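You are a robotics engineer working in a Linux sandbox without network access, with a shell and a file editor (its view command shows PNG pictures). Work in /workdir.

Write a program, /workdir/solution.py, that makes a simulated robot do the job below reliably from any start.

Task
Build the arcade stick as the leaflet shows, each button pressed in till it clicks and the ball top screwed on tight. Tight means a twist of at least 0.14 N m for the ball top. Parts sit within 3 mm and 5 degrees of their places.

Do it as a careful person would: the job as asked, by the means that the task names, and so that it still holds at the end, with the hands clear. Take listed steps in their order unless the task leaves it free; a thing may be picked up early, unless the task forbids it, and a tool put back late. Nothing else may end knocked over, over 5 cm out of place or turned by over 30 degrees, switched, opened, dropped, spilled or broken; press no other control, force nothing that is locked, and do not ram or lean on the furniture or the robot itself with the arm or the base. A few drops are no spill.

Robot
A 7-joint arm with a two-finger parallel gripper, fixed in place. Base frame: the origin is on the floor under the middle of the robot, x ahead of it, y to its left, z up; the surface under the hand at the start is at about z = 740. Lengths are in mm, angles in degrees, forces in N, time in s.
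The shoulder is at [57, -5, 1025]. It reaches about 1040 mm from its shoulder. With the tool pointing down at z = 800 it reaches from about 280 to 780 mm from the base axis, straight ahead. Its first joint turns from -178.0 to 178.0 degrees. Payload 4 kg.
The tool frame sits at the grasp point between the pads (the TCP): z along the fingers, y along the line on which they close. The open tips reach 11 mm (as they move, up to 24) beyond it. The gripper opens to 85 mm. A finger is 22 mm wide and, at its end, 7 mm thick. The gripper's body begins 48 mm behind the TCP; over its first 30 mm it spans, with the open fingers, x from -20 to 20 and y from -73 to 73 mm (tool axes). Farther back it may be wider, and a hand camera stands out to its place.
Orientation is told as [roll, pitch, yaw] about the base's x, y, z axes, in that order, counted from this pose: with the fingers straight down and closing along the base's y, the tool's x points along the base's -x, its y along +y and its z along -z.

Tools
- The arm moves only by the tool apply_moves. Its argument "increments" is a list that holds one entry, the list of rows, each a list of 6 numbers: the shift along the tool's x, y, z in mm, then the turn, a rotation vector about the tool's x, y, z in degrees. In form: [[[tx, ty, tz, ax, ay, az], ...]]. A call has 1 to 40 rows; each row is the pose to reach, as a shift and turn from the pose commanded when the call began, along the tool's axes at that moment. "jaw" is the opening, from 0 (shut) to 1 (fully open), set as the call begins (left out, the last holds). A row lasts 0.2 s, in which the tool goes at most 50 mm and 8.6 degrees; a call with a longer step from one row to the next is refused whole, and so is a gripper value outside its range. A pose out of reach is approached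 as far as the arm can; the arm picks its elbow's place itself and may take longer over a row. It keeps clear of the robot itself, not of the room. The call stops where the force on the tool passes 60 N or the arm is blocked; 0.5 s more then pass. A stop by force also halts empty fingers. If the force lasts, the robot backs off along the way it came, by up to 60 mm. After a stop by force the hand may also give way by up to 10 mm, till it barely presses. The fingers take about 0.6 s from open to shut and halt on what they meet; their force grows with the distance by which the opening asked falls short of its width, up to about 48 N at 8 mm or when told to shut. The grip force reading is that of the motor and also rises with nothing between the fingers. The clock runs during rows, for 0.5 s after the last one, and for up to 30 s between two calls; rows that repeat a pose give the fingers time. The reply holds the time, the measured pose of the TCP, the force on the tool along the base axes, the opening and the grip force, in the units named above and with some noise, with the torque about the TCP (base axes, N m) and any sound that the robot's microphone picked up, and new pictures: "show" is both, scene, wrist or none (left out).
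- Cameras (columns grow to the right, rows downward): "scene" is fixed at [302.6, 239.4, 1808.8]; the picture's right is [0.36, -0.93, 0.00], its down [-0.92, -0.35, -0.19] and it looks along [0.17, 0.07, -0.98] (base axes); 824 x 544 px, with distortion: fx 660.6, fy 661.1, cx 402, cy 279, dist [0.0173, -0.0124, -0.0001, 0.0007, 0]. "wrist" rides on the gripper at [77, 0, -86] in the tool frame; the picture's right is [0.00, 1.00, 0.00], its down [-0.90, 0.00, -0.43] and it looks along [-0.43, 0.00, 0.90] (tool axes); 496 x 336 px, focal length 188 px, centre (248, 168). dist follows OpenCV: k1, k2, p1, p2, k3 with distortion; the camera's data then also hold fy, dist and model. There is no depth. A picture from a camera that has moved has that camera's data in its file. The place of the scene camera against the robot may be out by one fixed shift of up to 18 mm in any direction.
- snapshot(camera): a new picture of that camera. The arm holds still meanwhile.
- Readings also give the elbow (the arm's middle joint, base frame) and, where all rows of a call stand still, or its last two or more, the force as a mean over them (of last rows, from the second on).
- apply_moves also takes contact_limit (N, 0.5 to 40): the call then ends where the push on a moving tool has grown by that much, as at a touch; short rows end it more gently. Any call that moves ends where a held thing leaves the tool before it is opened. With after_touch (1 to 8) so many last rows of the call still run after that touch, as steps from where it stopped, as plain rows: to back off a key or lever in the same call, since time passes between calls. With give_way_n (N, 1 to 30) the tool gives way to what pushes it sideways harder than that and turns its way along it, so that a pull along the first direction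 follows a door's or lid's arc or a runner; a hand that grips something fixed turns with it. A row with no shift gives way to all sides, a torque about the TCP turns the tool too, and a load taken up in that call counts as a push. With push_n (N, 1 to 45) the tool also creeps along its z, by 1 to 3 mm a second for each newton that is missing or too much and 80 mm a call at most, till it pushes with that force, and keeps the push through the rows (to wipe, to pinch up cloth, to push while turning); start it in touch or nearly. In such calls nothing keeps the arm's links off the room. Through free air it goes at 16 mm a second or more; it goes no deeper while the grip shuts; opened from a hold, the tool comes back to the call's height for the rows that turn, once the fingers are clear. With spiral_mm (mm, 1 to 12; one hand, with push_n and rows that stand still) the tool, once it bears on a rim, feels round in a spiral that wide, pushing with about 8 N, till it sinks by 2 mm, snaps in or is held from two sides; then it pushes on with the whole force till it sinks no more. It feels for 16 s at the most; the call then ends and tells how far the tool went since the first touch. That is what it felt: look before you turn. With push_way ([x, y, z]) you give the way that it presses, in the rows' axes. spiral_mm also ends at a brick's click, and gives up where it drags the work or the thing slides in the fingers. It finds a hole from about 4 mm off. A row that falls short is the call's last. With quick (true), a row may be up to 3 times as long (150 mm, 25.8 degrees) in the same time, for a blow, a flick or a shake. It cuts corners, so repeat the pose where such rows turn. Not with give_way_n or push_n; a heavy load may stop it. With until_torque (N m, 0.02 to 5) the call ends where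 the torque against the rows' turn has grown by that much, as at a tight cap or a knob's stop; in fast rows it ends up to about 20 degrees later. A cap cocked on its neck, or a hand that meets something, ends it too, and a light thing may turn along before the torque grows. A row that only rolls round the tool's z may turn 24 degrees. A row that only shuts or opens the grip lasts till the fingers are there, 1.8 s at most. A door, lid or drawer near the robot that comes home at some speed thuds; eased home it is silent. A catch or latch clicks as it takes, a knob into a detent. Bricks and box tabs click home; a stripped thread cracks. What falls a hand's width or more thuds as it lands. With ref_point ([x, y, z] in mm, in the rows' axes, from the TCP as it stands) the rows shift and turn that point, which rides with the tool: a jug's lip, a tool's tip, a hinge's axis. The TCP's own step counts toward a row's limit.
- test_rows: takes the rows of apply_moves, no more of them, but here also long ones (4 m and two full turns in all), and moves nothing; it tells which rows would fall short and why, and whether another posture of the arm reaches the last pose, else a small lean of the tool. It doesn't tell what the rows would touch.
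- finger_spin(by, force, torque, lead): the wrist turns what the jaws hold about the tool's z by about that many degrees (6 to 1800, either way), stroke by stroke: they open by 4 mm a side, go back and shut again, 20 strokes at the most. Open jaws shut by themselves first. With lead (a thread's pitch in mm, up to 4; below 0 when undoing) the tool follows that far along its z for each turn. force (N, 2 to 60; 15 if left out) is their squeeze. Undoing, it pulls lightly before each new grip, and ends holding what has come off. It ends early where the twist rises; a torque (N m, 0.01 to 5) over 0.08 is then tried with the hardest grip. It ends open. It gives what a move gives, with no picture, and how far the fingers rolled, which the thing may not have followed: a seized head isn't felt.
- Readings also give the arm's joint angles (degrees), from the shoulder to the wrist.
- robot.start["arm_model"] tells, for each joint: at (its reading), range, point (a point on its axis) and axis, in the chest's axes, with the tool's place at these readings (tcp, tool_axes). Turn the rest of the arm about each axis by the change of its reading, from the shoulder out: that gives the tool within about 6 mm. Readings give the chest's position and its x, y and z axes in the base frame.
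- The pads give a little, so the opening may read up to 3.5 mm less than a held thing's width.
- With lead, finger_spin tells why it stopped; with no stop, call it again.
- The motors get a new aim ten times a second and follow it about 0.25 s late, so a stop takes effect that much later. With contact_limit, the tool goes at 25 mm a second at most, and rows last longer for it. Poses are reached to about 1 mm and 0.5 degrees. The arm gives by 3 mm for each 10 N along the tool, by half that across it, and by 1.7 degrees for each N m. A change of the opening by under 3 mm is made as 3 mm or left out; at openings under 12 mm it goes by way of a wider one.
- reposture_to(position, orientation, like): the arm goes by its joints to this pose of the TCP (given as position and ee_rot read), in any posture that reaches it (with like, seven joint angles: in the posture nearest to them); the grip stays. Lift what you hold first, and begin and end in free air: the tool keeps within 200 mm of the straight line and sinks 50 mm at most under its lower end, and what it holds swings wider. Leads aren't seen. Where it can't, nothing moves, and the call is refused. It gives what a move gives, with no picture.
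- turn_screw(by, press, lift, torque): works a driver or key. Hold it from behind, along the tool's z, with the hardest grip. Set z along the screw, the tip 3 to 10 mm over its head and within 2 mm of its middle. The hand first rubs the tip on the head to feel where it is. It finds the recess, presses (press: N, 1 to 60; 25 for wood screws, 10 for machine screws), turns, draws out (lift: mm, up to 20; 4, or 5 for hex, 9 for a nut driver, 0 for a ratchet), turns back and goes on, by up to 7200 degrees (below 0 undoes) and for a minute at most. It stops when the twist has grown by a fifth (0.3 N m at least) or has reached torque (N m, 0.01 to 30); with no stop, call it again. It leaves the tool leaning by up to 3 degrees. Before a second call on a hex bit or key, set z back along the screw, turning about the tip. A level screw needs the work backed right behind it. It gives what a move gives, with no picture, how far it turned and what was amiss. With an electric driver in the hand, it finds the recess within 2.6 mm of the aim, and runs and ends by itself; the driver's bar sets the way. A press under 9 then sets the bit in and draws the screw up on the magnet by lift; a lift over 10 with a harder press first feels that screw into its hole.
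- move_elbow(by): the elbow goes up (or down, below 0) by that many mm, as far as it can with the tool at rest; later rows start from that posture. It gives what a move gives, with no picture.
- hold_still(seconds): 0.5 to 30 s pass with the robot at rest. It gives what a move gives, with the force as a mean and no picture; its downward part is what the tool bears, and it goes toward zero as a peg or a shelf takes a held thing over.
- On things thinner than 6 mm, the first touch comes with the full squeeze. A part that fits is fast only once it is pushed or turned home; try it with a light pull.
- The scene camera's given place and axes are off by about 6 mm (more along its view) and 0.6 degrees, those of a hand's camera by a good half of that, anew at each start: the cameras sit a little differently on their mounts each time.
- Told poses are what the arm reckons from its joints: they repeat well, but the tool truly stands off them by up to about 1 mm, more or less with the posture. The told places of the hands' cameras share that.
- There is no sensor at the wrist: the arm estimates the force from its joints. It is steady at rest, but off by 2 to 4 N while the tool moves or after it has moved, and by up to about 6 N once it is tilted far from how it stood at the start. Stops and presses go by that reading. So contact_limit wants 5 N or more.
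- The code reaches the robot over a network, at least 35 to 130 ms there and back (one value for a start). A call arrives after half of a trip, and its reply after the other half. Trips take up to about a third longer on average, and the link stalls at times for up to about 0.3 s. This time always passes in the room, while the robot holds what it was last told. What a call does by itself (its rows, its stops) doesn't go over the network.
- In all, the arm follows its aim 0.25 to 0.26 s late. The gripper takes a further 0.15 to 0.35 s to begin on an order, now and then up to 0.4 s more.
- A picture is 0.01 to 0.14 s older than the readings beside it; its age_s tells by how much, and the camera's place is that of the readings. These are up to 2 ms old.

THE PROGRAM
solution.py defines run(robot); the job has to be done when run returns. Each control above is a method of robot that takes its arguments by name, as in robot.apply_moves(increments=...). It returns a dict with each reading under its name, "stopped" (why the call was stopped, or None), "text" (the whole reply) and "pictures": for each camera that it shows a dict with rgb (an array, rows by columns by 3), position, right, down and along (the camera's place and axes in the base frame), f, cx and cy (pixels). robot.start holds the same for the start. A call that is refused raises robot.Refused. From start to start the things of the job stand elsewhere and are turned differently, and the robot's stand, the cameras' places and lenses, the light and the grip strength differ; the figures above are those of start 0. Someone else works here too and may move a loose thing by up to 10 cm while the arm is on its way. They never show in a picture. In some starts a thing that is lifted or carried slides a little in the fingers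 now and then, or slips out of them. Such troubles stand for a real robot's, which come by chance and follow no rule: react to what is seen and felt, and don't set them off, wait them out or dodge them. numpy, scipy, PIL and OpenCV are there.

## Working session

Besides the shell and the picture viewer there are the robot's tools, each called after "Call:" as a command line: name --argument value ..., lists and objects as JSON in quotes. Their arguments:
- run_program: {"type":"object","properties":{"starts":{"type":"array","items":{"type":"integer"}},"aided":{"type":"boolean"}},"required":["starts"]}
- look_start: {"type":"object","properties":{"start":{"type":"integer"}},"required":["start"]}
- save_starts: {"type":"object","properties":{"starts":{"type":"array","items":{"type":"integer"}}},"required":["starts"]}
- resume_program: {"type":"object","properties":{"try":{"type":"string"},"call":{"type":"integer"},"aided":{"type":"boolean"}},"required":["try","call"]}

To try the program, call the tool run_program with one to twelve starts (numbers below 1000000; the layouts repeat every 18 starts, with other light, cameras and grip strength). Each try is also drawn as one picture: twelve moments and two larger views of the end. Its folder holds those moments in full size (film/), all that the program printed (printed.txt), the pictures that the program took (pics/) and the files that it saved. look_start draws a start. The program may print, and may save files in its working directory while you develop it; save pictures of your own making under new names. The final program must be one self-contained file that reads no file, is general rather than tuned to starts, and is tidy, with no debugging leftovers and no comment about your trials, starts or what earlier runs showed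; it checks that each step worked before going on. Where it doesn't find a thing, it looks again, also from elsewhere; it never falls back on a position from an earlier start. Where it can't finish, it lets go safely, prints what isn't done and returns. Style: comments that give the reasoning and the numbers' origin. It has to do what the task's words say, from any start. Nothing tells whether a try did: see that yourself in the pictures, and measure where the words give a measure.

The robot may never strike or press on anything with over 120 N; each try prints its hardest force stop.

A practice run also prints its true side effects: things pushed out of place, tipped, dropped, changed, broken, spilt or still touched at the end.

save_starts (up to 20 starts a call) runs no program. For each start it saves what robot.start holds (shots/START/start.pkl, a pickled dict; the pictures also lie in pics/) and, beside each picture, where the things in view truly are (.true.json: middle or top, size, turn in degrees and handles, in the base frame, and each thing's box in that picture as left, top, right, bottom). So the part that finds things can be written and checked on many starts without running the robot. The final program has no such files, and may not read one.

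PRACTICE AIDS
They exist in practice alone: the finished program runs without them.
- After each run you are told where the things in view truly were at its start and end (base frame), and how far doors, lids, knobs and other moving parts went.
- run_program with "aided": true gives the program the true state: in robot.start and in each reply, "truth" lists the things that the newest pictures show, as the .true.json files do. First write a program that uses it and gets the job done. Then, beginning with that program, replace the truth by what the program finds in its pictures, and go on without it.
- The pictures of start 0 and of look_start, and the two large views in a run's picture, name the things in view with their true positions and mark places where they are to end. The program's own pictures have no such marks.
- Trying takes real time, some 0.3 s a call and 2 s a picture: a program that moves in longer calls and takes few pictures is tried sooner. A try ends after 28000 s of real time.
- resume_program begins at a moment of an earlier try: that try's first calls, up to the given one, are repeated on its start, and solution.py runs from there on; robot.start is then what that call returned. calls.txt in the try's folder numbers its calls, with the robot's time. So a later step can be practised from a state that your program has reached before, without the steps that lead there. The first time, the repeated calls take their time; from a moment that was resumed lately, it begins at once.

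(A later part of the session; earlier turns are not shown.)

```bash
cd /workdir && sed -n 520,980p solution.py
```

```text
    def flat(self):
        return self.at[2] - self.floor < 4 and not self.on_peg

    @property
    def seen_from(self):
        return norm(self.outlines[-1][0] - self.at)

    @property
    def from_afar(self):
        return self.seen_from > 500


def trace(view, image, pixels):
    """Rays along the outline of a patch, to a quarter of a pixel."""
    low, high = np.maximum(pixels.min(0) - 3, 0), pixels.max(0) + 4
    piece = image[low[1]:high[1], low[0]:high[0]].astype(np.float32)
    own = np.zeros(piece.shape, bool)
    own[tuple((pixels - low).T[::-1])] = True
    piece = np.where(own, abs(piece), -abs(piece))
    fine = np.argwhere(cv2.resize(piece, None, fx=4, fy=4) > 0)[:, ::-1]
    return view.ray(low + (cv2.convexHull(fine.astype(np.int32))[:, 0] - 1.5) / 4)


def outline_misses(part, shape, at, axis, widening):
    """How far the shape's outline passes the seen ones: a row of 32 directions for each view."""
    points = shape.points(axis, 36) + at
    if axis[2] > 0.5:       # what has sunk into a hole doesn't show
        points += np.maximum(part.floor - points[:, 2:], 0) * axis / axis[2]
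    found = []
    for origin, rays in part.outlines:
        frame = swing(UP, unit(rays.mean(0)))
        reach = [(q[:, :2] / q[:, 2:] @ circle(32)[:, :2].T).max(0)
                 for q in ((points - origin) @ frame, rays @ frame)]
        found.append((reach[0] - reach[1]) * norm(at - origin) + widening)
    return np.array(found)


def fit_outlines(part, shape, pose, start):
    """Fits pose(x), a place and an axis, to the outlines. Returns the misfit in mm and those."""
    def misses(x):      # the last number is the blur's widening, which has to stay small
        return np.r_[outline_misses(part, shape, *pose(x), x[-1]).ravel(), 3 * x[-1]]

    fit = least_squares(misses, [*start, 0], loss='soft_l1', f_scale=0.4, max_nfev=25)
    return np.sqrt(2 * fit.cost / len(fit.fun)), *pose(fit.x)


def fit_part(part):
    """Sets the part's kind, place and axis to those that explain its outlines best.

    Returns the misfit in mm and by how much the next best explanation is worse.
    """
    fits = []
    for kind in (k for k in SHAPES if LOOKS[k] == part.look):
        shape = SHAPES[kind]
        for tilt in shape.tilts[:1] if kind == 'ball' else shape.tilts:
            def resting(x):
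                axis = spin(x[2]) @ turn((0, tilt, 0)) @ UP
                return np.array([x[0], x[1], part.floor + shape.rest(axis)]), axis

            ways = range(0, 360, 90) if tilt % 180 else [0]
            misfit, at, axis = min((fit_outlines(part, shape, resting, [*part.at[:2], way])
                                    for way in ways), key=lambda f: f[0])
            # Parts mostly stand; lying ones have one more freedom, which flatters them.
            fits.append((misfit + 0.1 * (0 < tilt < 180), kind, at, axis))
    if part.propped and len(part.outlines) > 1 and min(fit[0] for fit in fits) > 0.5:
        for index, (_, kind, at, axis) in enumerate(fits):
            free = fit_outlines(part, SHAPES[kind], lambda x: (x[:3], turn(4 * x[3:6]) @ axis),
                                [*at, 0, 0, 0])
            fits[index] = min(fits[index], (free[0] + 0.15, kind, *free[1:]), key=lambda f: f[0])
    fits.sort(key=lambda f: f[0])
    misfit, part.kind, part.at, part.axis = fits[0]
    rivals = [fit[0] for fit in fits if fit[1] != part.kind or angle_between(fit[3], part.axis) > 25]
    return misfit, min(rivals, default=np.inf) - misfit


def place_by_cap(view, part):
    """Where a standing button is, by the sides and far edge of its flange: its barrel may not show."""
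    cap = view.on_plane(view.pixel(view.origin + 100 * part.outlines[-1][1]), part.at[2] + 1)
    away = unit((part.at - view.origin) * (1, 1, 0))
    side = np.cross(UP, away)
    radius = np.ptp(cap @ side) / 2
    return ((cap @ side).max() - radius) * side + ((cap @ away).max() - radius) * away + part.at[2] * UP


def spoilt_view(part):
    """The number of a view whose outline glare or something behind has spoilt, or None."""
    errors = outline_misses(part, part.shape, part.at, part.axis, 0).std(1)
    return errors.argmax() if errors.max() > max(0.7, 1.8 * errors.min()) else None


def find_thread(view, ball):
    """The direction from the ball's middle to its threaded hole and how clearly it shows."""
    red = cv2.GaussianBlur(view.rgb[..., 0], (0, 0), 0.8)
    size = norm(view.pixel(ball + 6 * view.axes[:, 0]) - view.pixel(ball))     # the hole is 6 mm wide
    disc = cv2.getStructuringElement(cv2.MORPH_ELLIPSE, (2 * int(size) + 1,) * 2)
    darkness = 1 - red / cv2.morphologyEx(red, cv2.MORPH_CLOSE, disc)
    facing = unit(view.origin - ball)
    slants = np.radians(np.arange(0, 72, 2))[:, None, None]
    ways = (np.sin(slants) * circle(120) + np.cos(slants) * UP) @ swing(UP, facing).T
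    seen = np.nan_to_num(view.sample(darkness, ball + 16.5 * ways))
    weights = np.maximum(seen - 0.6 * seen.max(), 0) * np.sin(slants[..., 0] + 0.02)
    way = unit((ways * weights[..., None]).sum((0, 1)))
    return way, seen.max()


def shows_button(view, case, hole, kind):
    """Whether a picture shows this colour right over the hole and not round it."""
    flange = SHAPES[kind].width / 2
    rings = [HOLES[hole] + 3 * UP + radius * circle(24) for radius in (0.7 * flange, flange + 3.5)]
    (inside, outside), (_, burnt) = (view.sample(image, place(case, rings)) > 0
                                     for image in (likeness(view, kind), view.burnt))
    return inside.mean() > 0.8 and (outside & ~burnt).mean() < 0.4


def sleeve_width(view, case):
    """How wide the black on the shaft is, in a slanting view that has the panel behind it."""
    foot = place(case, SHAFT)
    side = unit(np.cross(foot - view.origin, UP))
    across = np.arange(-11, 11.1, 0.5)[:, None] * side
    blue = view.sample(view.rgb[..., 2], foot + np.array([across + z * UP for z in range(19, 24)]))
    rings = [SHAFT + radius * circle(48) for radius in (24, 44)]
    panel = view.sample(view.rgb[..., 2], place(case, rings))
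    return 22.5 * (blue < 0.45 * np.nanmedian(panel)).mean()


def washer_share(view, case):
    """How much of the place of the washer's rim looks unlike the panel beside it, even in glare."""
    rings = [SHAFT + 2 * UP + radius * circle(48) for radius in (15, 22)]
    rim, panel = view.sample(view.tone, place(case, rings))
    a, b, light = (rim - panel).T
    return ((abs(light) > 0.12) | (a - b > 0.04)).mean()


# ---------------------------------------------------------------------------- the table

def box_distance(points, half):
    """Distance to a box that has its top at the origin and goes down without end."""
    beyond = np.concatenate([abs(points[..., :2]) - half, points[..., 2:]], -1)
    return norm(np.maximum(beyond, 0)) + np.minimum(beyond.max(-1), 0)


class World:
    """What has been seen on the table so far."""
    CELLS = np.dstack([*np.mgrid[-900:1100:10, -1000:1000:10], np.zeros((200, 200))])

    def __init__(self, case):
        self.case = case
        self.table = case[2] - CASE_HEIGHT
        self.leaflet = None
        self.block = None       # the wooden block on whose middle peg the washer lies
        self.parts = []
        self.filled = {}        # hole -> kind of the button in it
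        self.wanted = set(LOOKS.values())
        self.dropped = set(TINTS)       # the looks that are also sought on the panel
        self.votes = np.zeros(self.CELLS.shape[:2])     # above 0 where mostly seen as table top
        self.top = np.float32(case[:2] + 200 * circle(8)[:, :2])        # the outline of the top
        self.fence = None       # the sides (normal, offset) of the top and the robot's own place

    @property
    def empty(self):
        return [hole for hole in range(len(HOLES)) if hole not in self.filled]

    def holes_with(self, kind):
        return [HOLES[hole] for hole in self.filled if self.filled[hole] == kind]

    def inside(self, point):
        """How far a point lies inside the table top, as far as that has been seen."""
        return cv2.pointPolygonTest(self.top, tuple(point[:2].tolist()), True)

    def floor(self, point):
        """The height of the panel or the table under a point."""
        return self.case[2] if (abs(local(self.case, point)[:2]) < CASE_HALF).all() else self.table

    def expect(self, kind, at, dropped=False):
        """Lists a part that has left the fingers here; any sighting of it will replace that."""
        if dropped:
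            self.dropped.add(LOOKS[kind])
        self.parts.append(Part(LOOKS[kind], at, self.floor(at), [(at + 2000 * UP, None)], kind))

    def forget(self, spot, within):
        self.parts = [part for part in self.parts if apart(part.at, spot) > within]

    def no_table_at(self, spot):
        self.votes[apart(self.CELLS, spot) < 60] = -np.inf

    def take(self, part):
        """Strikes off a gripped part, with any sightings on the panel that were never confirmed."""
        self.forget(part.at, 18)
        self.parts = [other for other in self.parts if other.floor < self.case[2] - 10
                      or other.kind is not None and not other.from_afar]

    def leaflet_distance(self, points):
        if self.leaflet is None:
            return np.full(points.shape[:-1], np.inf)
        x, y, z = np.moveaxis(local(self.leaflet, points), -1, 0)
        c, s = np.cos(np.radians(SHEET_LEAN)), np.sin(np.radians(SHEET_LEAN))
        # The stand is about 200 deep; 5 mm are kept for its ledge and the error of the fit.
        return np.max([z * s - x * c, abs(y) - SHEET_HALF, z - SHEET_LENGTH * c, x - 200], 0) - 5

    def clearance(self, points, ignoring=()):
        """The least distance from the points to anything that stands on the table, or to it."""
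        gaps = [points[:, 2] - self.table, self.leaflet_distance(points),
                box_distance(local(self.case, points), CASE_HALF)]
        if self.fence is not None:      # the furniture round the table is up to 200 mm higher
            beyond = (points[:, :2] @ self.fence[:, :2].T + self.fence[:, 2]).max(1)
            gaps.append(np.maximum(35 - beyond, points[:, 2] - self.table - 200))
        posts = [(*place(self.case, SHAFT + STUD_TOP * UP), 7)]
        posts += [(*place(self.case, HOLES[hole] + (height + FLANGE) * UP), radius)
                  for hole, kind in self.filled.items() for radius, height in SHAPES[kind].rings[2:]]
        posts += [(*part.at[:2], part.at[2] + part.shape.rest(-part.axis),
                   part.shape.width / 2 + 2 + 8 * norm(part.axis[:2]))
                  for part in self.parts if part not in ignoring]
        if self.block is not None:
            gaps.append(box_distance(local(self.block, points), (90, 30)))
            posts += [(*place(self.block, (x, 0, 13)), 5) for x in (-60, 60)]
        posts = np.array(posts)
        low = points[points[:, 2] < posts[:, 2].max() + 40, None]
        if len(low):
            beside, above = apart(low, posts[:, :3]) - posts[:, 3], low[..., 2] - posts[:, 2]
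            past_rim = (beside > 0) & (above > 0)
            gaps.append(np.where(past_rim, np.hypot(beside, above), np.maximum(beside, above)))
        return min(gap.min() for gap in gaps)

    def loose(self, view, look):
        """The likeness of a look, less the fixed things with which a loose part might merge."""
        image = likeness(view, look)
        button = (SHAPES[look].points(UP, 24) + 2 * UP).clip((-99, -99, 0)) * 1.08
        fixed = [place(self.case, hole + button) for hole in self.holes_with(look)]
        if look in BLACK:
            foot = SHAFT + 7.5 * circle(24)
            fixed.append(place(self.case, np.r_[foot, foot + STUD_TOP * UP]))
        if look == 'washer' and look in self.dropped:       # its sheen is nearly as blue as the panel
            seen = view.on_plane(np.indices(view.size).T, self.case[2])
            on_panel = (abs(local(self.case, seen)[..., :2]) < CASE_HALF + 2).all(-1)
            image[on_panel] = np.minimum(image, -likeness(view, 'panel'))[on_panel]
        if look == 'white' and self.leaflet is not None:
            for u in np.arange(-SHEET_HALF, SHEET_HALF, 30):        # its foot, piece by piece
                fixed.append(on_sheet(self.leaflet, list(product((u, u + 30), (-3, 50)))))
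        for points in fixed:
            if ((points - view.origin) @ view.axes[:, 2]).min() > 20:
                outline = cv2.convexHull(view.pixel(points).round().astype(np.int32))
                cv2.fillConvexPoly(image, outline, -0.05)
        return image

    def dazzled(self, view, part):
        """Whether the ground round a white part is so overexposed that its outline is lost."""
        if part.look != 'white':
            return False
        ground = part.at + np.array([radius * circle(24) for radius in (24, 30)])
        burnt, white = (view.sample(image, ground) for image in (view.burnt, self.loose(view, 'white')))
        return (burnt > -0.03).mean() > 0.15 or (white > 0).mean() > 0.5

    def footing(self, view, look, middle, share):
        """What a patch would rest on: the height of that, and how much of it shows round the patch.

        None if it can't be a loose part. The shares are those of each ground round the patch.
        """
        on_panel = local(self.case, view.on_plane(middle, self.case[2] + SHAPES[look].length / 4))
        if (abs(on_panel[:2]) < CASE_HALF).all():
            fixed = [*HOLES, SHAFT] if look in BLACK else self.holes_with(look)
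            if look not in self.dropped or any(apart(spot, on_panel) < 13 for spot in fixed):
                return None
            return self.case[2], share['panel'] + share['table'] + (look in TINTS)
        peg = view.on_plane(middle, self.table + PEG_SEAT)
        if look == 'washer' and (share['wood'] > 0.3
                                 or self.block is not None and apart(peg, self.block[:3]) < 25):
            return peg[2], 1
        return self.table, share['table'] + min(share['wood'], 0.25) + 0.3 * (look in TINTS)

    def sightings(self, view, opening):
        """The loose parts in a picture. The opening is None for the scene camera."""
        grounds = {look: likeness(view, look) > 0 for look in ('table', 'wood', 'panel')}
        grounds['table'] |= view.burnt > -0.05
        for look in sorted(self.wanted):
            image, shape = self.loose(view, look), SHAPES[look]
            mask = ndimage.binary_opening(image > 0, np.ones((3, 3)))
            for pixels in patches(mask, 15):
                whole = view.shows(pixels).all() and not at_finger(view, pixels, opening)
                if len(pixels) > 8000 or not whole:
                    continue
                middle, ring = pixels.mean(0), ring_round(view, pixels)
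                share = {ground: where[ring].mean() for ground, where in grounds.items()}
                floor, ground = self.footing(view, look, middle, share) or (self.table, 0)
                on_peg = self.table + 10 < floor < self.case[2] - 10
                core = (middle + 0.3 * (pixels - middle)).round().astype(int)
                hollow = on_peg or mask[core[:, 1], core[:, 0]].mean() < 0.5
                # The middle of a standing part's outline is about half its height up.
                at = view.on_plane(middle, floor + shape.length / 2)
                scale = norm(at - view.origin) / view.focal[0]
                area = len(pixels) * scale ** 2 * (view.ray(middle) @ view.axes[:, 2]) ** 3
                if look == 'sleeve':        # shadows and seams are thinner and less black
                    stout = 4 * np.sqrt(abs(np.linalg.eigvalsh(np.cov(pixels.T))[0])) * scale
                    if stout < 10 or np.percentile(view.tone[pixels[:, 1], pixels[:, 0], 2], 20) > -1.0:
                        continue
                if (ground > 0.45 and shape.area[0] < area < shape.area[1]
                        and (look in TINTS or hollow == (look == 'washer'))
                        and 230 < apart(at, SHOULDER) < 980 and apart(at, self.case[:3]) < 700
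                        and self.leaflet_distance(np.linspace(view.origin, at, 60)).min() > -5):
                    at[2] = floor + shape.rest(UP)
                    yield Part(look, at, floor, [(view.origin, trace(view, image, pixels))],
                               propped=floor > self.table or share['wood'] > 0.1, on_peg=on_peg,
                               in_the_open=ground > 0.8)

    def note_furniture(self, view, bare):
        """Updates the outline of the table top and the place of the block."""
        cells = self.CELLS + self.table * UP
        seen = view.sample(bare, cells)
        steep = apart(cells, view.origin) < 2.2 * (view.origin[2] - self.table)
        other = (seen < 0) & (view.sample(view.burnt, cells) < -0.05)
        # From the scene camera the arm may merely hide the top, so there other things count less.
        self.votes += steep * ((seen > 0) - (1.5 if view.finger_row == FINGER_ROW else 0.4) * other)
        # Light spots on the floor are small, or don't reach as far as the case.
        pieces = [self.CELLS[p[:, 1], p[:, 0]]
                  for p in patches(ndimage.binary_opening(self.votes > 0, np.ones((5, 5))), 150)]
        pieces = [piece for piece in pieces if apart(piece, self.case[:3]).min() < 260]
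        if pieces:
            self.top = cv2.convexHull(np.float32(np.concatenate(pieces)[:, :2]))
            around = np.r_[self.top[:, 0], (SHOULDER + 300 * circle(12))[:, :2]]
            self.fence = ConvexHull(around).equations
        for pixels in patches(likeness(view, 'wood') > 0, 400):
            top = view.on_plane(pixels, self.table + 12)        # the block is 180 x 60 x 12
            middle, sides, yaw = cv2.minAreaRect(np.float32(top[:, :2]))
            if abs(max(sides) - 183) < 15 and abs(min(sides) - 63) < 15:
                self.block = np.array([*middle, self.table + 12, yaw + 90 * (sides[1] > sides[0])])

    def note(self, view, opening=None):
        """Adds what a picture shows, and returns the parts that it shows."""
        bare = likeness(view, 'table')
        bare[view.finger_row:] = np.maximum(bare[view.finger_row:], 0)      # the fingers are no evidence
        self.note_furniture(view, bare)
        seen = list(self.sightings(view, opening))
        for part in seen:
            # The scene camera's places are out by up to 30 mm.
            known = [old for old in self.parts if apart(old.at, part.at)
                     < (35 if old.look == part.look and (old.from_afar or part.from_afar) else 22)]
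            # Of two sightings of one part, the nearer one is kept.
            if not any(old.look == part.look and old.seen_from < part.seen_from for old in known):
                self.parts = [old for old in self.parts if old not in known] + [part]
        if opening is not None:     # a part is gone if a near view shows bare table all round its place
            self.parts = [part for part in self.parts if apart(part.at, view.origin) > 200 or not (
                view.sample(bare, part.at + np.array([5 * circle(8), 12 * circle(8)])) > 0).all()]
        return seen

    def clear_spots(self, part):
        """Places for setting a part down, well inside the table and the arm's reach, best first."""
        bare = 10 * ndimage.distance_transform_edt(self.votes > 0)      # how far round it is table
        fit = (abs(apart(self.CELLS, SHOULDER) - 530) < 120) & (bare > 25)
        fit[fit] = [self.inside(cell) > 65 for cell in self.CELLS[fit]]
        cells = self.CELLS[fit] + self.table * UP
        others = np.array([p.at for p in self.parts if p is not part] + [place(self.case, SHAFT)])
        room = [apart(cells[:, None], others).min(1) - 18, self.leaflet_distance(cells) - 35,
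                box_distance(local(self.case, cells + CASE_HEIGHT * UP), CASE_HALF) - 20, bare[fit] + 10]
        if self.block is not None:
            room.append(box_distance(local(self.block, cells), (90, 30)))
        score = np.minimum(np.min(room, 0), 90) - 0.06 * apart(cells, part.at) \
            - 0.1 * abs(apart(cells, SHOULDER) - 530)
        return cells[np.argsort(-score)][:300:60]


# ---------------------------------------------------------------------------- the arm

# Link lengths from robot.start["arm_model"]; the shoulder lies on the first joint's axis.
SHOULDER = np.array([60.0, 0.0, 1025.0])
UPPER_ARM, FOREARM, HAND = 420.8, 314.3, 309.5
POINTING_DOWN = np.diag([-1.0, 1.0, -1.0])
FULL_OPENING = 85.0
HALF_FINGER = 11.0


def azimuth(point):
    return heading(point[:2] - SHOULDER[:2])


def tool_axes(point, twist=0.0, lean=0.0):
    """Fingers down, the camera outward turned by the twist, the tips leaning toward the camera."""
    return spin(azimuth(point) + 180 + twist) @ POINTING_DOWN @ turn((0, lean, 0))


def fingertip(opening):
    """How far the tips reach past the TCP: they swing on links 57.5 mm long."""
    return np.sqrt(57.5 ** 2 - (opening / 2 - 5.5) ** 2) - 32.1


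def hand_points(opening):
    """Points that fill out the hand, in the tool frame."""
    half, tip = opening / 2, fingertip(opening)
    boxes = [((-11, 11), (half, half + 7), (tip - 16, tip), 8),             # a fingertip
             ((-11, 11), (half, half + 12), (tip - 36, tip - 24), 8),
             ((-20, 20), (half, half + 14), (tip - 50, tip - 40), 14),      # its links
             ((-13, 13), (half + 14, half + 32), (tip - 58, tip - 46), 14),
             ((-20, 20), (0, min(half + 45, 73)), (-78, -50), 15),          # the body
             ((-58, 40), (0, 30), (-125, -75), 20),
             ((62, 102), (0, 16), (-118, -80), 16),                         # the camera
             ((-46, 70), (0, 47), (-200, -140), 30),                        # the wrist
             ((-46, 46), (0, 46), (-330, -230), 46)]
    points = np.array([p for *sides, step in boxes for p in product(
        *(np.linspace(a, b, int(np.ceil((b - a) / step)) + 1) for a, b in sides))])
    return np.r_[points, points * (1, -1, 1)]


def strain(pose):
    """How awkward a pose is with the elbow up: 0 at best, infinite where it can't be held."""
    at, axes = pose
    wrist = at - HAND * axes[:, 2] - SHOULDER
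    reach = norm(wrist)
    if not 262 < reach < 726:       # the elbow's stop, and 9 mm short of a straight arm
        return np.inf
    corner = np.arccos((reach ** 2 + FOREARM ** 2 - UPPER_ARM ** 2) / (2 * reach * FOREARM))
    slope, outward = np.arccos(wrist[2] / reach) + corner, unit(wrist * (1, 1, 0))
    forearm, below = (np.sin(a) * outward + np.cos(a) * UP for a in (slope, slope + np.pi / 2))
    bend = angle_between(forearm, axes[:, 2])
    roll = angle_between(np.cross(axes[:, 2], forearm), axes[:, 1])
    # Joint 6 ends at 117 degrees and joint 7 at 175. The hand has to stay bent down from the
    # forearm: passing through a straight wrist makes joints 5 and 7 whirl.
    if not 22 < bend < 112 or roll > 145 or below @ axes[:, 2] < 0.2:
        return np.inf
    return (roll / 110) ** 2 + (max(reach - 705, 0) / 12) ** 2


def posture(pose):
    """A pose as six numbers between which the arm can move without winding up its wrist."""
    at, axes = pose
    turned = spin(-azimuth(at) - 180) @ axes @ POINTING_DOWN
    lean = swing(UP, turned[:, 2])
    return np.r_[at, heading((lean.T @ turned)[:, 0]), turn_vector(lean)[:2]]


def route(start, goal, stride):
    """Poses along the straight line to the goal, each within one row of the one before."""
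    first, last = posture(start), posture(goal)
    count = max(1, int(np.ceil(norm(goal[0] - start[0]) / stride)))
    while True:
        poses = [(x[:3], spin(azimuth(x) + 180) @ turn((*x[4:], 0)) @ spin(x[3]) @ POINTING_DOWN)
                 for x in np.linspace(first, last, count + 1)]
        widest = max(norm(turn_vector(a[1].T @ b[1])) for a, b in zip(poses, poses[1:]))
        if widest < 8.3:            # a row may turn by 8.6 degrees
            return poses[1:]
        count = max(count + 1, int(count * widest / 8.3))


class Arm:
    """The robot's calls, in terms of poses in the base frame."""

    def __init__(self, robot):
        self.robot = robot
        self.grip = None        # the opening at which the fingers hold a part
        self.clicked = False
        self.take(robot.start)

    @property
    def pose(self):
        return self.aim, self.axes

    @property
    def flipped(self):
        """Whether the wrist has gone over to its other way of holding a pose."""
        return self.reply['joint angles'][5] < 0 or abs(self.reply['joint angles'][4]) > 130

    def take(self, reply, aim=None):
        self.reply = reply
        self.at = np.array(reply['position'], float)
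```

```bash
cd /workdir && sed -n 980,1400p solution.py
```

```text
        self.at = np.array(reply['position'], float)
        # Rows count from the pose last commanded, about which the readings scatter by 0.3 mm.
        self.aim = self.at if aim is None or norm(self.at - aim) > 2 else aim + (self.at - aim) / 5
        self.axes = Rotation.from_euler('xyz', reply['ee_rot'], degrees=True).as_matrix() @ POINTING_DOWN
        self.opening = reply['gripper_width']
        self.clicked |= any(word in str(reply.get('heard')) for word in ('snap', 'click'))
        if self.grip is not None and self.opening < self.grip - 7:
            self.grip = None
            raise Mishap('the part slipped out of the fingers')
        return reply

    def follow(self, poses, opening=None, show=None, in_free_air=False, **options):
        """Runs through the poses. Returns whether a touch, where one was asked for, ended it."""
        if opening is not None:
            options['jaw'] = float(min(opening / FULL_OPENING, 1))
        while poses:
            # Leaning swings the elbow out sideways, so it is put back up every 30 degrees.
            if in_free_air and abs(self.reply['joint angles'][2]) > 25:
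                self.take(self.robot.move_elbow(by=250), self.aim)
            catching_up = route(self.pose, poses[0], 45)[:-1]
            if len(catching_up) > 2:
                raise Mishap('the arm fell short of a pose')
            poses = catching_up + poses
            # Twenty rows turn by less than half a circle, so their rotation vectors stay in line.
            leans = [angle_between(axes[:, 2], self.axes[:, 2]) for _, axes in poses[:20]]
            count = next((i for i, lean in enumerate(leans) if lean > 35), 20)
            batch, poses = poses[:count], poses[count:]
            rows = [np.r_[(at - self.aim) @ self.axes, turn_vector(self.axes.T @ axes)]
                    for at, axes in batch]
            if show and not poses:
                options['show'] = show
            reply = self.robot.apply_moves(increments=[np.array(rows).tolist()], **options)
            self.take(reply, None if reply['stopped'] or 'push_n' in options else batch[-1][0])
            if reply['stopped']:
                if 'contact_limit' in options or 'push_n' in options:
                    return True
                raise Mishap(f'the arm was stopped: {reply["stopped"]}')
        return False

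    def go(self, pose, stride=35, **options):
        return self.follow(route(self.pose, pose, stride), **options)

    def rise(self, by):
        self.go((self.aim + by * UP, self.axes), 20)

    def stay(self, rows, **options):
        return self.follow([self.pose] * rows, **options)

    def feel(self, pose, limit=7):
        """Goes slowly toward a pose; returns whether it met something on the way."""
        return self.go(pose, 3, contact_limit=limit)

    def push(self, force, **options):
        self.stay(4, push_n=force, push_way=(-UP @ self.axes).tolist(), **options)

    def open(self, opening):
        self.grip = None
        self.stay(4, opening=opening)

    def reposture(self, point):
        """Brings the elbow up and the wrist to the middle of its range, as strain() assumes."""
        angle = float(azimuth(point))
        self.take(self.robot.reposture_to(position=point.tolist(), orientation=[0, 0, angle - 180],
                                          like=[angle, 30, 0, 80, 0, 70, 0]))


# ---------------------------------------------------------------------------- the job

TWISTS = range(-135, 136, 15)
ATTEMPTS = 8
BALL_TORQUE = 0.2       # 0.14 N m are asked for; the rest allows for the noise of the reading


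@dataclass
class Held:
    """A part in the fingers: its gripping place and its axis in the tool frame."""
    kind: str
    at: np.ndarray
    axis: np.ndarray

    def poses(self, target, up=None):
        """Hand poses that bring the part to the target with its axis, or the given way, up."""
        axes = swing(self.axis if up is None else up, UP)
        return [(target - spin(yaw) @ axes @ self.at, spin(yaw) @ axes) for yaw in range(0, 360, 15)]

    def resting(self, spot, up):
        """Hand poses in which the part touches the table at this spot."""
        poses = self.poses(spot + SHAPES[self.kind].rest(swing(up, UP) @ self.axis) * UP, up)
        # One that is left lying goes crosswise, since the wrist leans farthest to the sides.
        return [pose for pose in poses if abs(pose[1] @ self.axis @ spin(azimuth(spot))[:, 0]) < 0.45]


class Job:
    def __init__(self, robot):
        self.robot = robot
        self.troubles = Mishap, robot.Refused, ValueError       # the last from a fit to a spoilt picture
        self.arm = Arm(robot)
        self.world = None
        self.held = None
        self.mount = np.zeros(6)
        self.tints = {}
        self.misgrips = []      # hand poses at which a grip has failed
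        self.cocked = False     # whether the last press found its button stuck above the hole
        self.ball = None        # the ball's place and axis when it was last known
        self.ball_in_doubt = False
        self.undone = ['the buttons', 'the sleeve', 'the washer', 'the ball top']

    # ---- planning and travelling

    def body(self, opening):
        """The points of the hand and of what it holds, in the tool frame."""
        points = hand_points(opening)
        if self.held:
            points = np.r_[points, SHAPES[self.held.kind].points(self.held.axis, 12) + self.held.at]
        return points

    def best(self, poses, points, ignoring=(), room=12):
        """The cost of the easiest of the poses that leaves the points room, and that pose."""
        least, choice = np.inf, None
        for cost, pose in sorted(((strain(pose), pose) for pose in poses), key=lambda pair: pair[0]):
            if cost < least:
                gap = self.world.clearance(points @ pose[1].T + pose[0], ignoring)
                cost += (max(room - gap, 0) / 4) ** 2 + 25 * max(3 - gap, 0) if gap > -1 else np.inf
                if cost < least:
                    least, choice = cost, pose
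        return least, choice

    def travel(self, goal, opening=None, show=None):
        """Goes up, across and down to a pose, no higher than it has to."""
        if self.arm.flipped:
            self.go_home()
        points = self.body(max(self.arm.opening, opening or 0))
        ends = (self.arm.pose, goal)
        needed = min(15, *(self.world.clearance(points @ axes.T + at) - 1 for at, axes in ends))
        for height in self.world.table + np.arange(30, 360, 10):
            up, over = ((np.r_[at[:2], max(at[2], height)], axes) for at, axes in ends)
            across = route(up, over, 35)
            if all(self.world.clearance(points @ axes.T + at) > max(needed, 6)
                   for at, axes in route(up, over, 12)):
                break
        # A repeated row at each corner keeps the arm from cutting it.
        poses = route(self.arm.pose, up, 25) + [up] if up[0][2] > self.arm.at[2] else []
        poses += across + [over] + (route(over, goal, 25) if over[0][2] > goal[0][2] else [])
        self.arm.follow(poses + [goal], opening, show, in_free_air=True)
        if norm(goal[0] - self.arm.at) > 15 or norm(turn_vector(goal[1].T @ self.arm.axes)) > 6:
            raise Mishap('the arm fell short of a pose')

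    def go_home(self):
        """Draws the hand up and back from the leaflet, and sets the joints to their usual posture."""
        home = SHOULDER + spin(azimuth(self.arm.at)) @ (430, 0, -25)
        self.arm.rise(60)
        with suppress(Mishap):      # with a joint at its end it gets only part of the way
            self.arm.go((home, self.arm.axes))
        self.arm.reposture(home)

    def view(self):
        view = View(self.arm.reply['pictures'], 'wrist', self.mount)
        return view.balance(self.tints['wrist']) if self.tints else view

    def vantage(self, target, distance, twists=TWISTS, lean=0):
        """A pose with the target that far beyond the TCP, leaning outward as much as need be."""
        points = hand_points(FULL_OPENING)
        outward = np.cross(spin(azimuth(target))[:, 0], UP)
        concessions = product(range(0, 56, 8), range(0, 161, 20))
        for extra, farther in sorted(concessions, key=lambda pair: pair[0] + pair[1] / 3):
            turns = [turn(extra * outward) @ tool_axes(target, twist, lean) for twist in twists]
            poses = [(target - (distance + farther) * axes[:, 2], axes) for axes in turns]
            cost, pose = self.best(poses, points, room=22)
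            if cost < 4:
                return pose
        return None

    def look_at(self, target, distance, twists=TWISTS, lean=0):
        """A hand picture of a place; None if the arm can't get there."""
        pose = self.vantage(target, distance, twists, lean)
        if pose is None:
            return None
        self.travel(pose, FULL_OPENING, 'wrist')
        return self.view()

    # ---- finding the case and the leaflet

    def scene(self, reply=None):
        """A scene picture, moved so that the case stands where the hand camera has it."""
        view = View((reply or self.robot.snapshot(camera='scene'))['pictures'], 'scene')
        if 'scene' not in self.tints:
            self.tints['scene'] = table_tint([view], self.world.case, BEIGE, 0.13)
        anchor(view.balance(self.tints['scene']), self.world.case, self.world.empty)
        return view

    def first_sight_of_case(self, pictures):
        angle = azimuth(self.arm.at)
        for offset in (0, 45, -45, 90, -90, None):
            for camera in ('wrist', 'scene'):
                case = find_case(View(pictures, camera), TABLE_GUESS + CASE_HEIGHT)
                if case is not None:
                    return case
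            if offset is not None:      # the arm may hide it from one camera and miss it with the other
                self.arm.reposture(SHOULDER + spin(angle + offset) @ (430, 0, 30))
                self.arm.stay(2, show='both')
                pictures = self.arm.reply['pictures']
        raise Mishap('the case is nowhere to be seen')

    def calibrate(self, first):
        """Finds the case and the error of the hand camera's mount, from the first pictures on."""
        self.mount, self.tints = np.zeros(6), {}
        self.world = World(self.first_sight_of_case(first['pictures']))
        self.arm.reposture(SHOULDER + spin(azimuth(self.world.case)) @ (430, 0, -25))
        for _ in range(3):
            views, cases = [], []
            # Twists tell the camera's sideways error from the case's place, leans its height.
            for twist, lean, spot in ((0, 25, (20, 0)), (-70, 0, (10, 0)), (0, -12, (45, 15)),
                                      (70, 0, (45, 15)), (0, 0, (-10, 0))):
                target = place(self.world.case, (*spot, 0))
                view = self.look_at(target - 30 * tool_axes(target, twist)[:, 0], 85, [twist], lean)
                case = view and find_case(view, self.world.case[2])
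                if case is not None:
                    views.append(view)
                    cases.append(case)
                    self.world.case = case
            if len(views) >= 4:
                mount, case, misfit = calibrate(views, cases, self.world.empty)
                if misfit < 0.4:        # a good fit leaves some 0.15 pixels
                    self.mount, self.world = mount, World(case)
                    self.tints['wrist'] = table_tint(views, case, finger_tint(views[-1]) + BEIGE, 0.03)
                    return [view.balance(self.tints['wrist']) for view in views]
        raise Mishap('the hand camera could not be calibrated on the case')

    def find_case_again(self):
        """Finds the case anew when it is not where it was."""
        for distance, twist in ((170, 0), (240, 60), (240, -60)):
            pose = self.vantage(self.world.case[:3], distance, [twist])
            if pose is not None:
                self.travel(pose, show='wrist')
                case = find_case(self.view(), self.world.case[2])
                if case is None:
                    case = find_case(self.scene(), self.world.case[2])
                if case is not None:
                    self.world.case = case
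                    return
        raise Mishap('the case is not to be seen')

    def read_leaflet(self, first):
        """Finds the leaflet, which the hand has to keep clear of, and reads the colours from it."""
        middle = self.world.case[:3]
        for side in (None, None, 0, -25, 25):
            if side is None:
                view = self.scene(None if 'scene' in self.tints else first)
            else:
                view = self.look_at(SHOULDER + spin(side) @ (middle - SHOULDER), 260, [0], 30)
            leaflet, fit = find_leaflet(view, self.world.case) if view else (None, 0)
            if fit < 0.7:
                continue
            self.world.leaflet = leaflet
            view = self.look_at(on_sheet(leaflet, (30, 45)), 170, [-15, 0, 15], 32)
            leaflet, fit = find_leaflet(view, self.world.case, leaflet) if view else (None, 0)
            if fit > 0.7:
                self.world.leaflet = leaflet
                colours = read_colours(view, leaflet)
                if colours:
                    return colours
        raise Mishap('the leaflet could not be read')

    # ---- finding a part

    def station(self, angle, reach):
        return SHOULDER * (1, 1, 0) + spin(angle) @ (reach, 0, self.world.table)

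    def search(self):
        """Looks over the table bit by bit: with the scene camera, then from the hand."""
        self.world.note(self.scene())
        yield
        angles = azimuth(self.world.case) + np.array([-54, -36, -18, 0, 18, 36, 54])
        stations = [self.station(angle, reach) for angle in angles for reach in (400, 580, 760)]
        while stations:
            stations.sort(key=lambda station: apart(station, self.arm.at))
            station = stations.pop(0)
            view = self.world.inside(station) > -20 and self.look_at(station, 170, [-30, 0, 30])
            if view:
                self.world.note(view, self.arm.opening)
                if len(stations) % 7 == 6:      # the arm now hides another part of the table
                    self.world.note(self.scene())
                yield

    def seen_near(self, view, part, within):
        """The nearest sighting in a hand picture that may be this part, or None."""
        seen = [other for other in self.world.note(view, self.arm.opening)
                if other.look == part.look and apart(other.at, part.at) < within]
        return min(seen, key=lambda other: apart(other.at, part.at), default=None)

    def examine_from_above(self, rough):
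        """Measures a white button with the scene camera, the arm clear of both it and the case."""
        middle = azimuth(self.world.case)
        side = 1 if azimuth(rough.at) < middle else -1
        for angle in (45, 65, -70):
            self.look_at(self.station(middle + side * angle, 420), 200, [0])
            view = self.scene()
            if view.anchored:
                part = min((part for part in self.world.sightings(view, None)
                            if part.look == rough.look and apart(part.at, rough.at) < 35),
                           key=lambda part: apart(part.at, rough.at), default=None)
                if part is not None:
                    part.kind, part.at = part.look, place_by_cap(view, part)
                    return part
        return None

    def examine(self, rough):
        """Looks at a sighting from close by, and slantwise from more sides if it is in doubt."""
        part, twists = None, TWISTS
        for views in range(4):
            view = self.look_at((part or rough).at, 70, twists, -20 * (views % 2))
            if view is None:
                break
            if self.world.dazzled(view, rough):
                part, misfit = self.examine_from_above(rough), 0
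                break
            twist = posture(self.arm.pose)[3]
            twists = [other for other in twists if abs(other - twist) > 40]
            seen = self.seen_near(view, part or rough, 25 if part else 35)
            if seen is None:
                # Only a black part is apt to merge with what is behind it.
                if part is None and (rough.look in BUTTONS or views):
                    break
                continue
            seen.outlines = (part.outlines if part else []) + seen.outlines
            part = seen
            misfit, lead = fit_part(part)
            if spoilt_view(part) is not None:
                del part.outlines[spoilt_view(part)]
                misfit, lead = fit_part(part)
            if misfit < 0.55 and lead > 0.2 and (part.axis[2] > 0.9 or len(part.outlines) > 1):
                break
        self.world.forget(rough.at, 0)
        self.world.forget((part or rough).at, 18)
        # A dark sliver of something else can pass for a black part, but from one side only.
        if part is None or misfit > (0.8 if part.kind in BLACK and len(part.outlines) == 1 else 1.3):
            return None
        self.world.parts.append(part)
        return part

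    def locate(self, kind):
        """A part of this kind, freshly measured."""
        search, tried = self.search(), []
        margin = 15 if kind in BLACK else -15       # gaps along the table's edge are black too
        while True:
            hopefuls = [part for part in self.world.parts
                        if part.look == LOOKS[kind] and part.kind in (kind, None)
                        and self.world.inside(part.at) > margin
                        and sum(apart(part.at, spot) < 15 for spot in tried) < 2]
            if not hopefuls:
                if next(search, 'over') == 'over':
                    raise Mishap(f'no {kind} part is to be seen')
                continue
            rough = min(hopefuls, key=lambda part: (part.kind is None, not part.in_the_open,
                                                    apart(part.at, self.world.case[:3])))
            tried.append(rough.at)
            part = self.examine(rough)
            if part and part.kind == kind:
                return part

    def ball_axis(self, ball):
        """Which way the ball's top points: away from its hole, or up if no side shows one."""
        if self.ball is not None and apart(ball.at, self.ball[0]) < 14:
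            # Since it was last known it can only have rolled, by as much as it has moved.
            axis = turn(np.degrees(np.cross(UP, ball.at - self.ball[0]) / 17.5)) @ self.ball[1]
            return UP if angle_between(axis, UP) < 22 else axis
        # A ball that has fallen can rest with its hole slanting down. Only low views show that, and
        # in them the ball's shaded underside has a clarity of 0.3 by itself.
        widest, sides, lean, least = (135, 7, -35, 0.42) if self.ball_in_doubt else (105, 4, 0, 0.3)
        found = []
        for twist in np.linspace(-widest, widest, sides):
            view = self.look_at(ball.at + 30 * tool_axes(ball.at, twist, lean)[:, 0], 45, [twist], lean)
            if view:
                way, clarity = find_thread(view, ball.at)
                if clarity > least:
                    found.append(way * clarity * (way @ unit(view.origin - ball.at)) ** 2)
        return -unit(np.sum(found, 0)) if found else UP

    # ---- gripping and setting down

    def grip_for(self, part, axes):
        """How the part would sit in a hand turned this way, with the tips clear of the ground."""
        offset, width = part.handle(axes)
        ground, room = UP @ axes, part.at[2] - part.floor + 9 * part.on_peg - 2.5
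        if part.on_head:        # there the flange counts as the ground
            ground, room = -part.axis @ axes, -offset - 3.5
        slant, steep = abs(ground[0]), max(-ground[2], 0.1)
        # A low part is taken by the lower corner of a leaning finger.
        aside = 0
        if slant > 0.1:
            aside = np.clip(HALF_FINGER - (room - 3 * steep) / slant, 0, 9 if part.flat else 6)
        bite = np.clip((room - (HALF_FINGER - aside) * slant) / steep, 0.7, part.shape.bite)
        at = np.array([-np.sign(ground[0]) * aside, 0, fingertip(width) - bite])
        return Held(part.kind, at - offset * part.axis @ axes, part.axis @ axes)

    def plan_grip(self, part, turns, then):
        """The hand's axes that are best for gripping the part and for what is then done with it."""
        wide, narrow = (hand_points(part.span(turns[0]) + extra) for extra in (14, 6))
        least, choice = np.inf, None
        for axes in sorted(turns, key=lambda axes: axes[2, 2]):
            held = self.grip_for(part, axes)
            pose, later = (part.at - axes @ held.at, axes), then(held, axes)
            if not later:
                continue
            cost = sum((angle_between(turned[:, 2], -UP) / 35) ** 2 for turned in (axes, later[0][1]))
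            cost += 30 * sum(apart(at, pose[0]) < 20 and norm(turn_vector(other.T @ axes)) < 25
                             for at, other in self.misgrips)
            if cost < least and strain((pose[0] + 45 * UP, axes)) < np.inf:
                cost += self.best([pose], wide, [part])[0]
                if cost < least:
                    cost += self.best(later, narrow, [part])[0]
                    if cost < least:
                        least, choice = cost, axes
        return choice

    def look_again(self, part):
        """Corrects the part's place by the picture just taken, in case it has been moved."""
        view = self.view()
        if self.world.dazzled(view, part):
            return
        seen = self.seen_near(view, part, 20)
```

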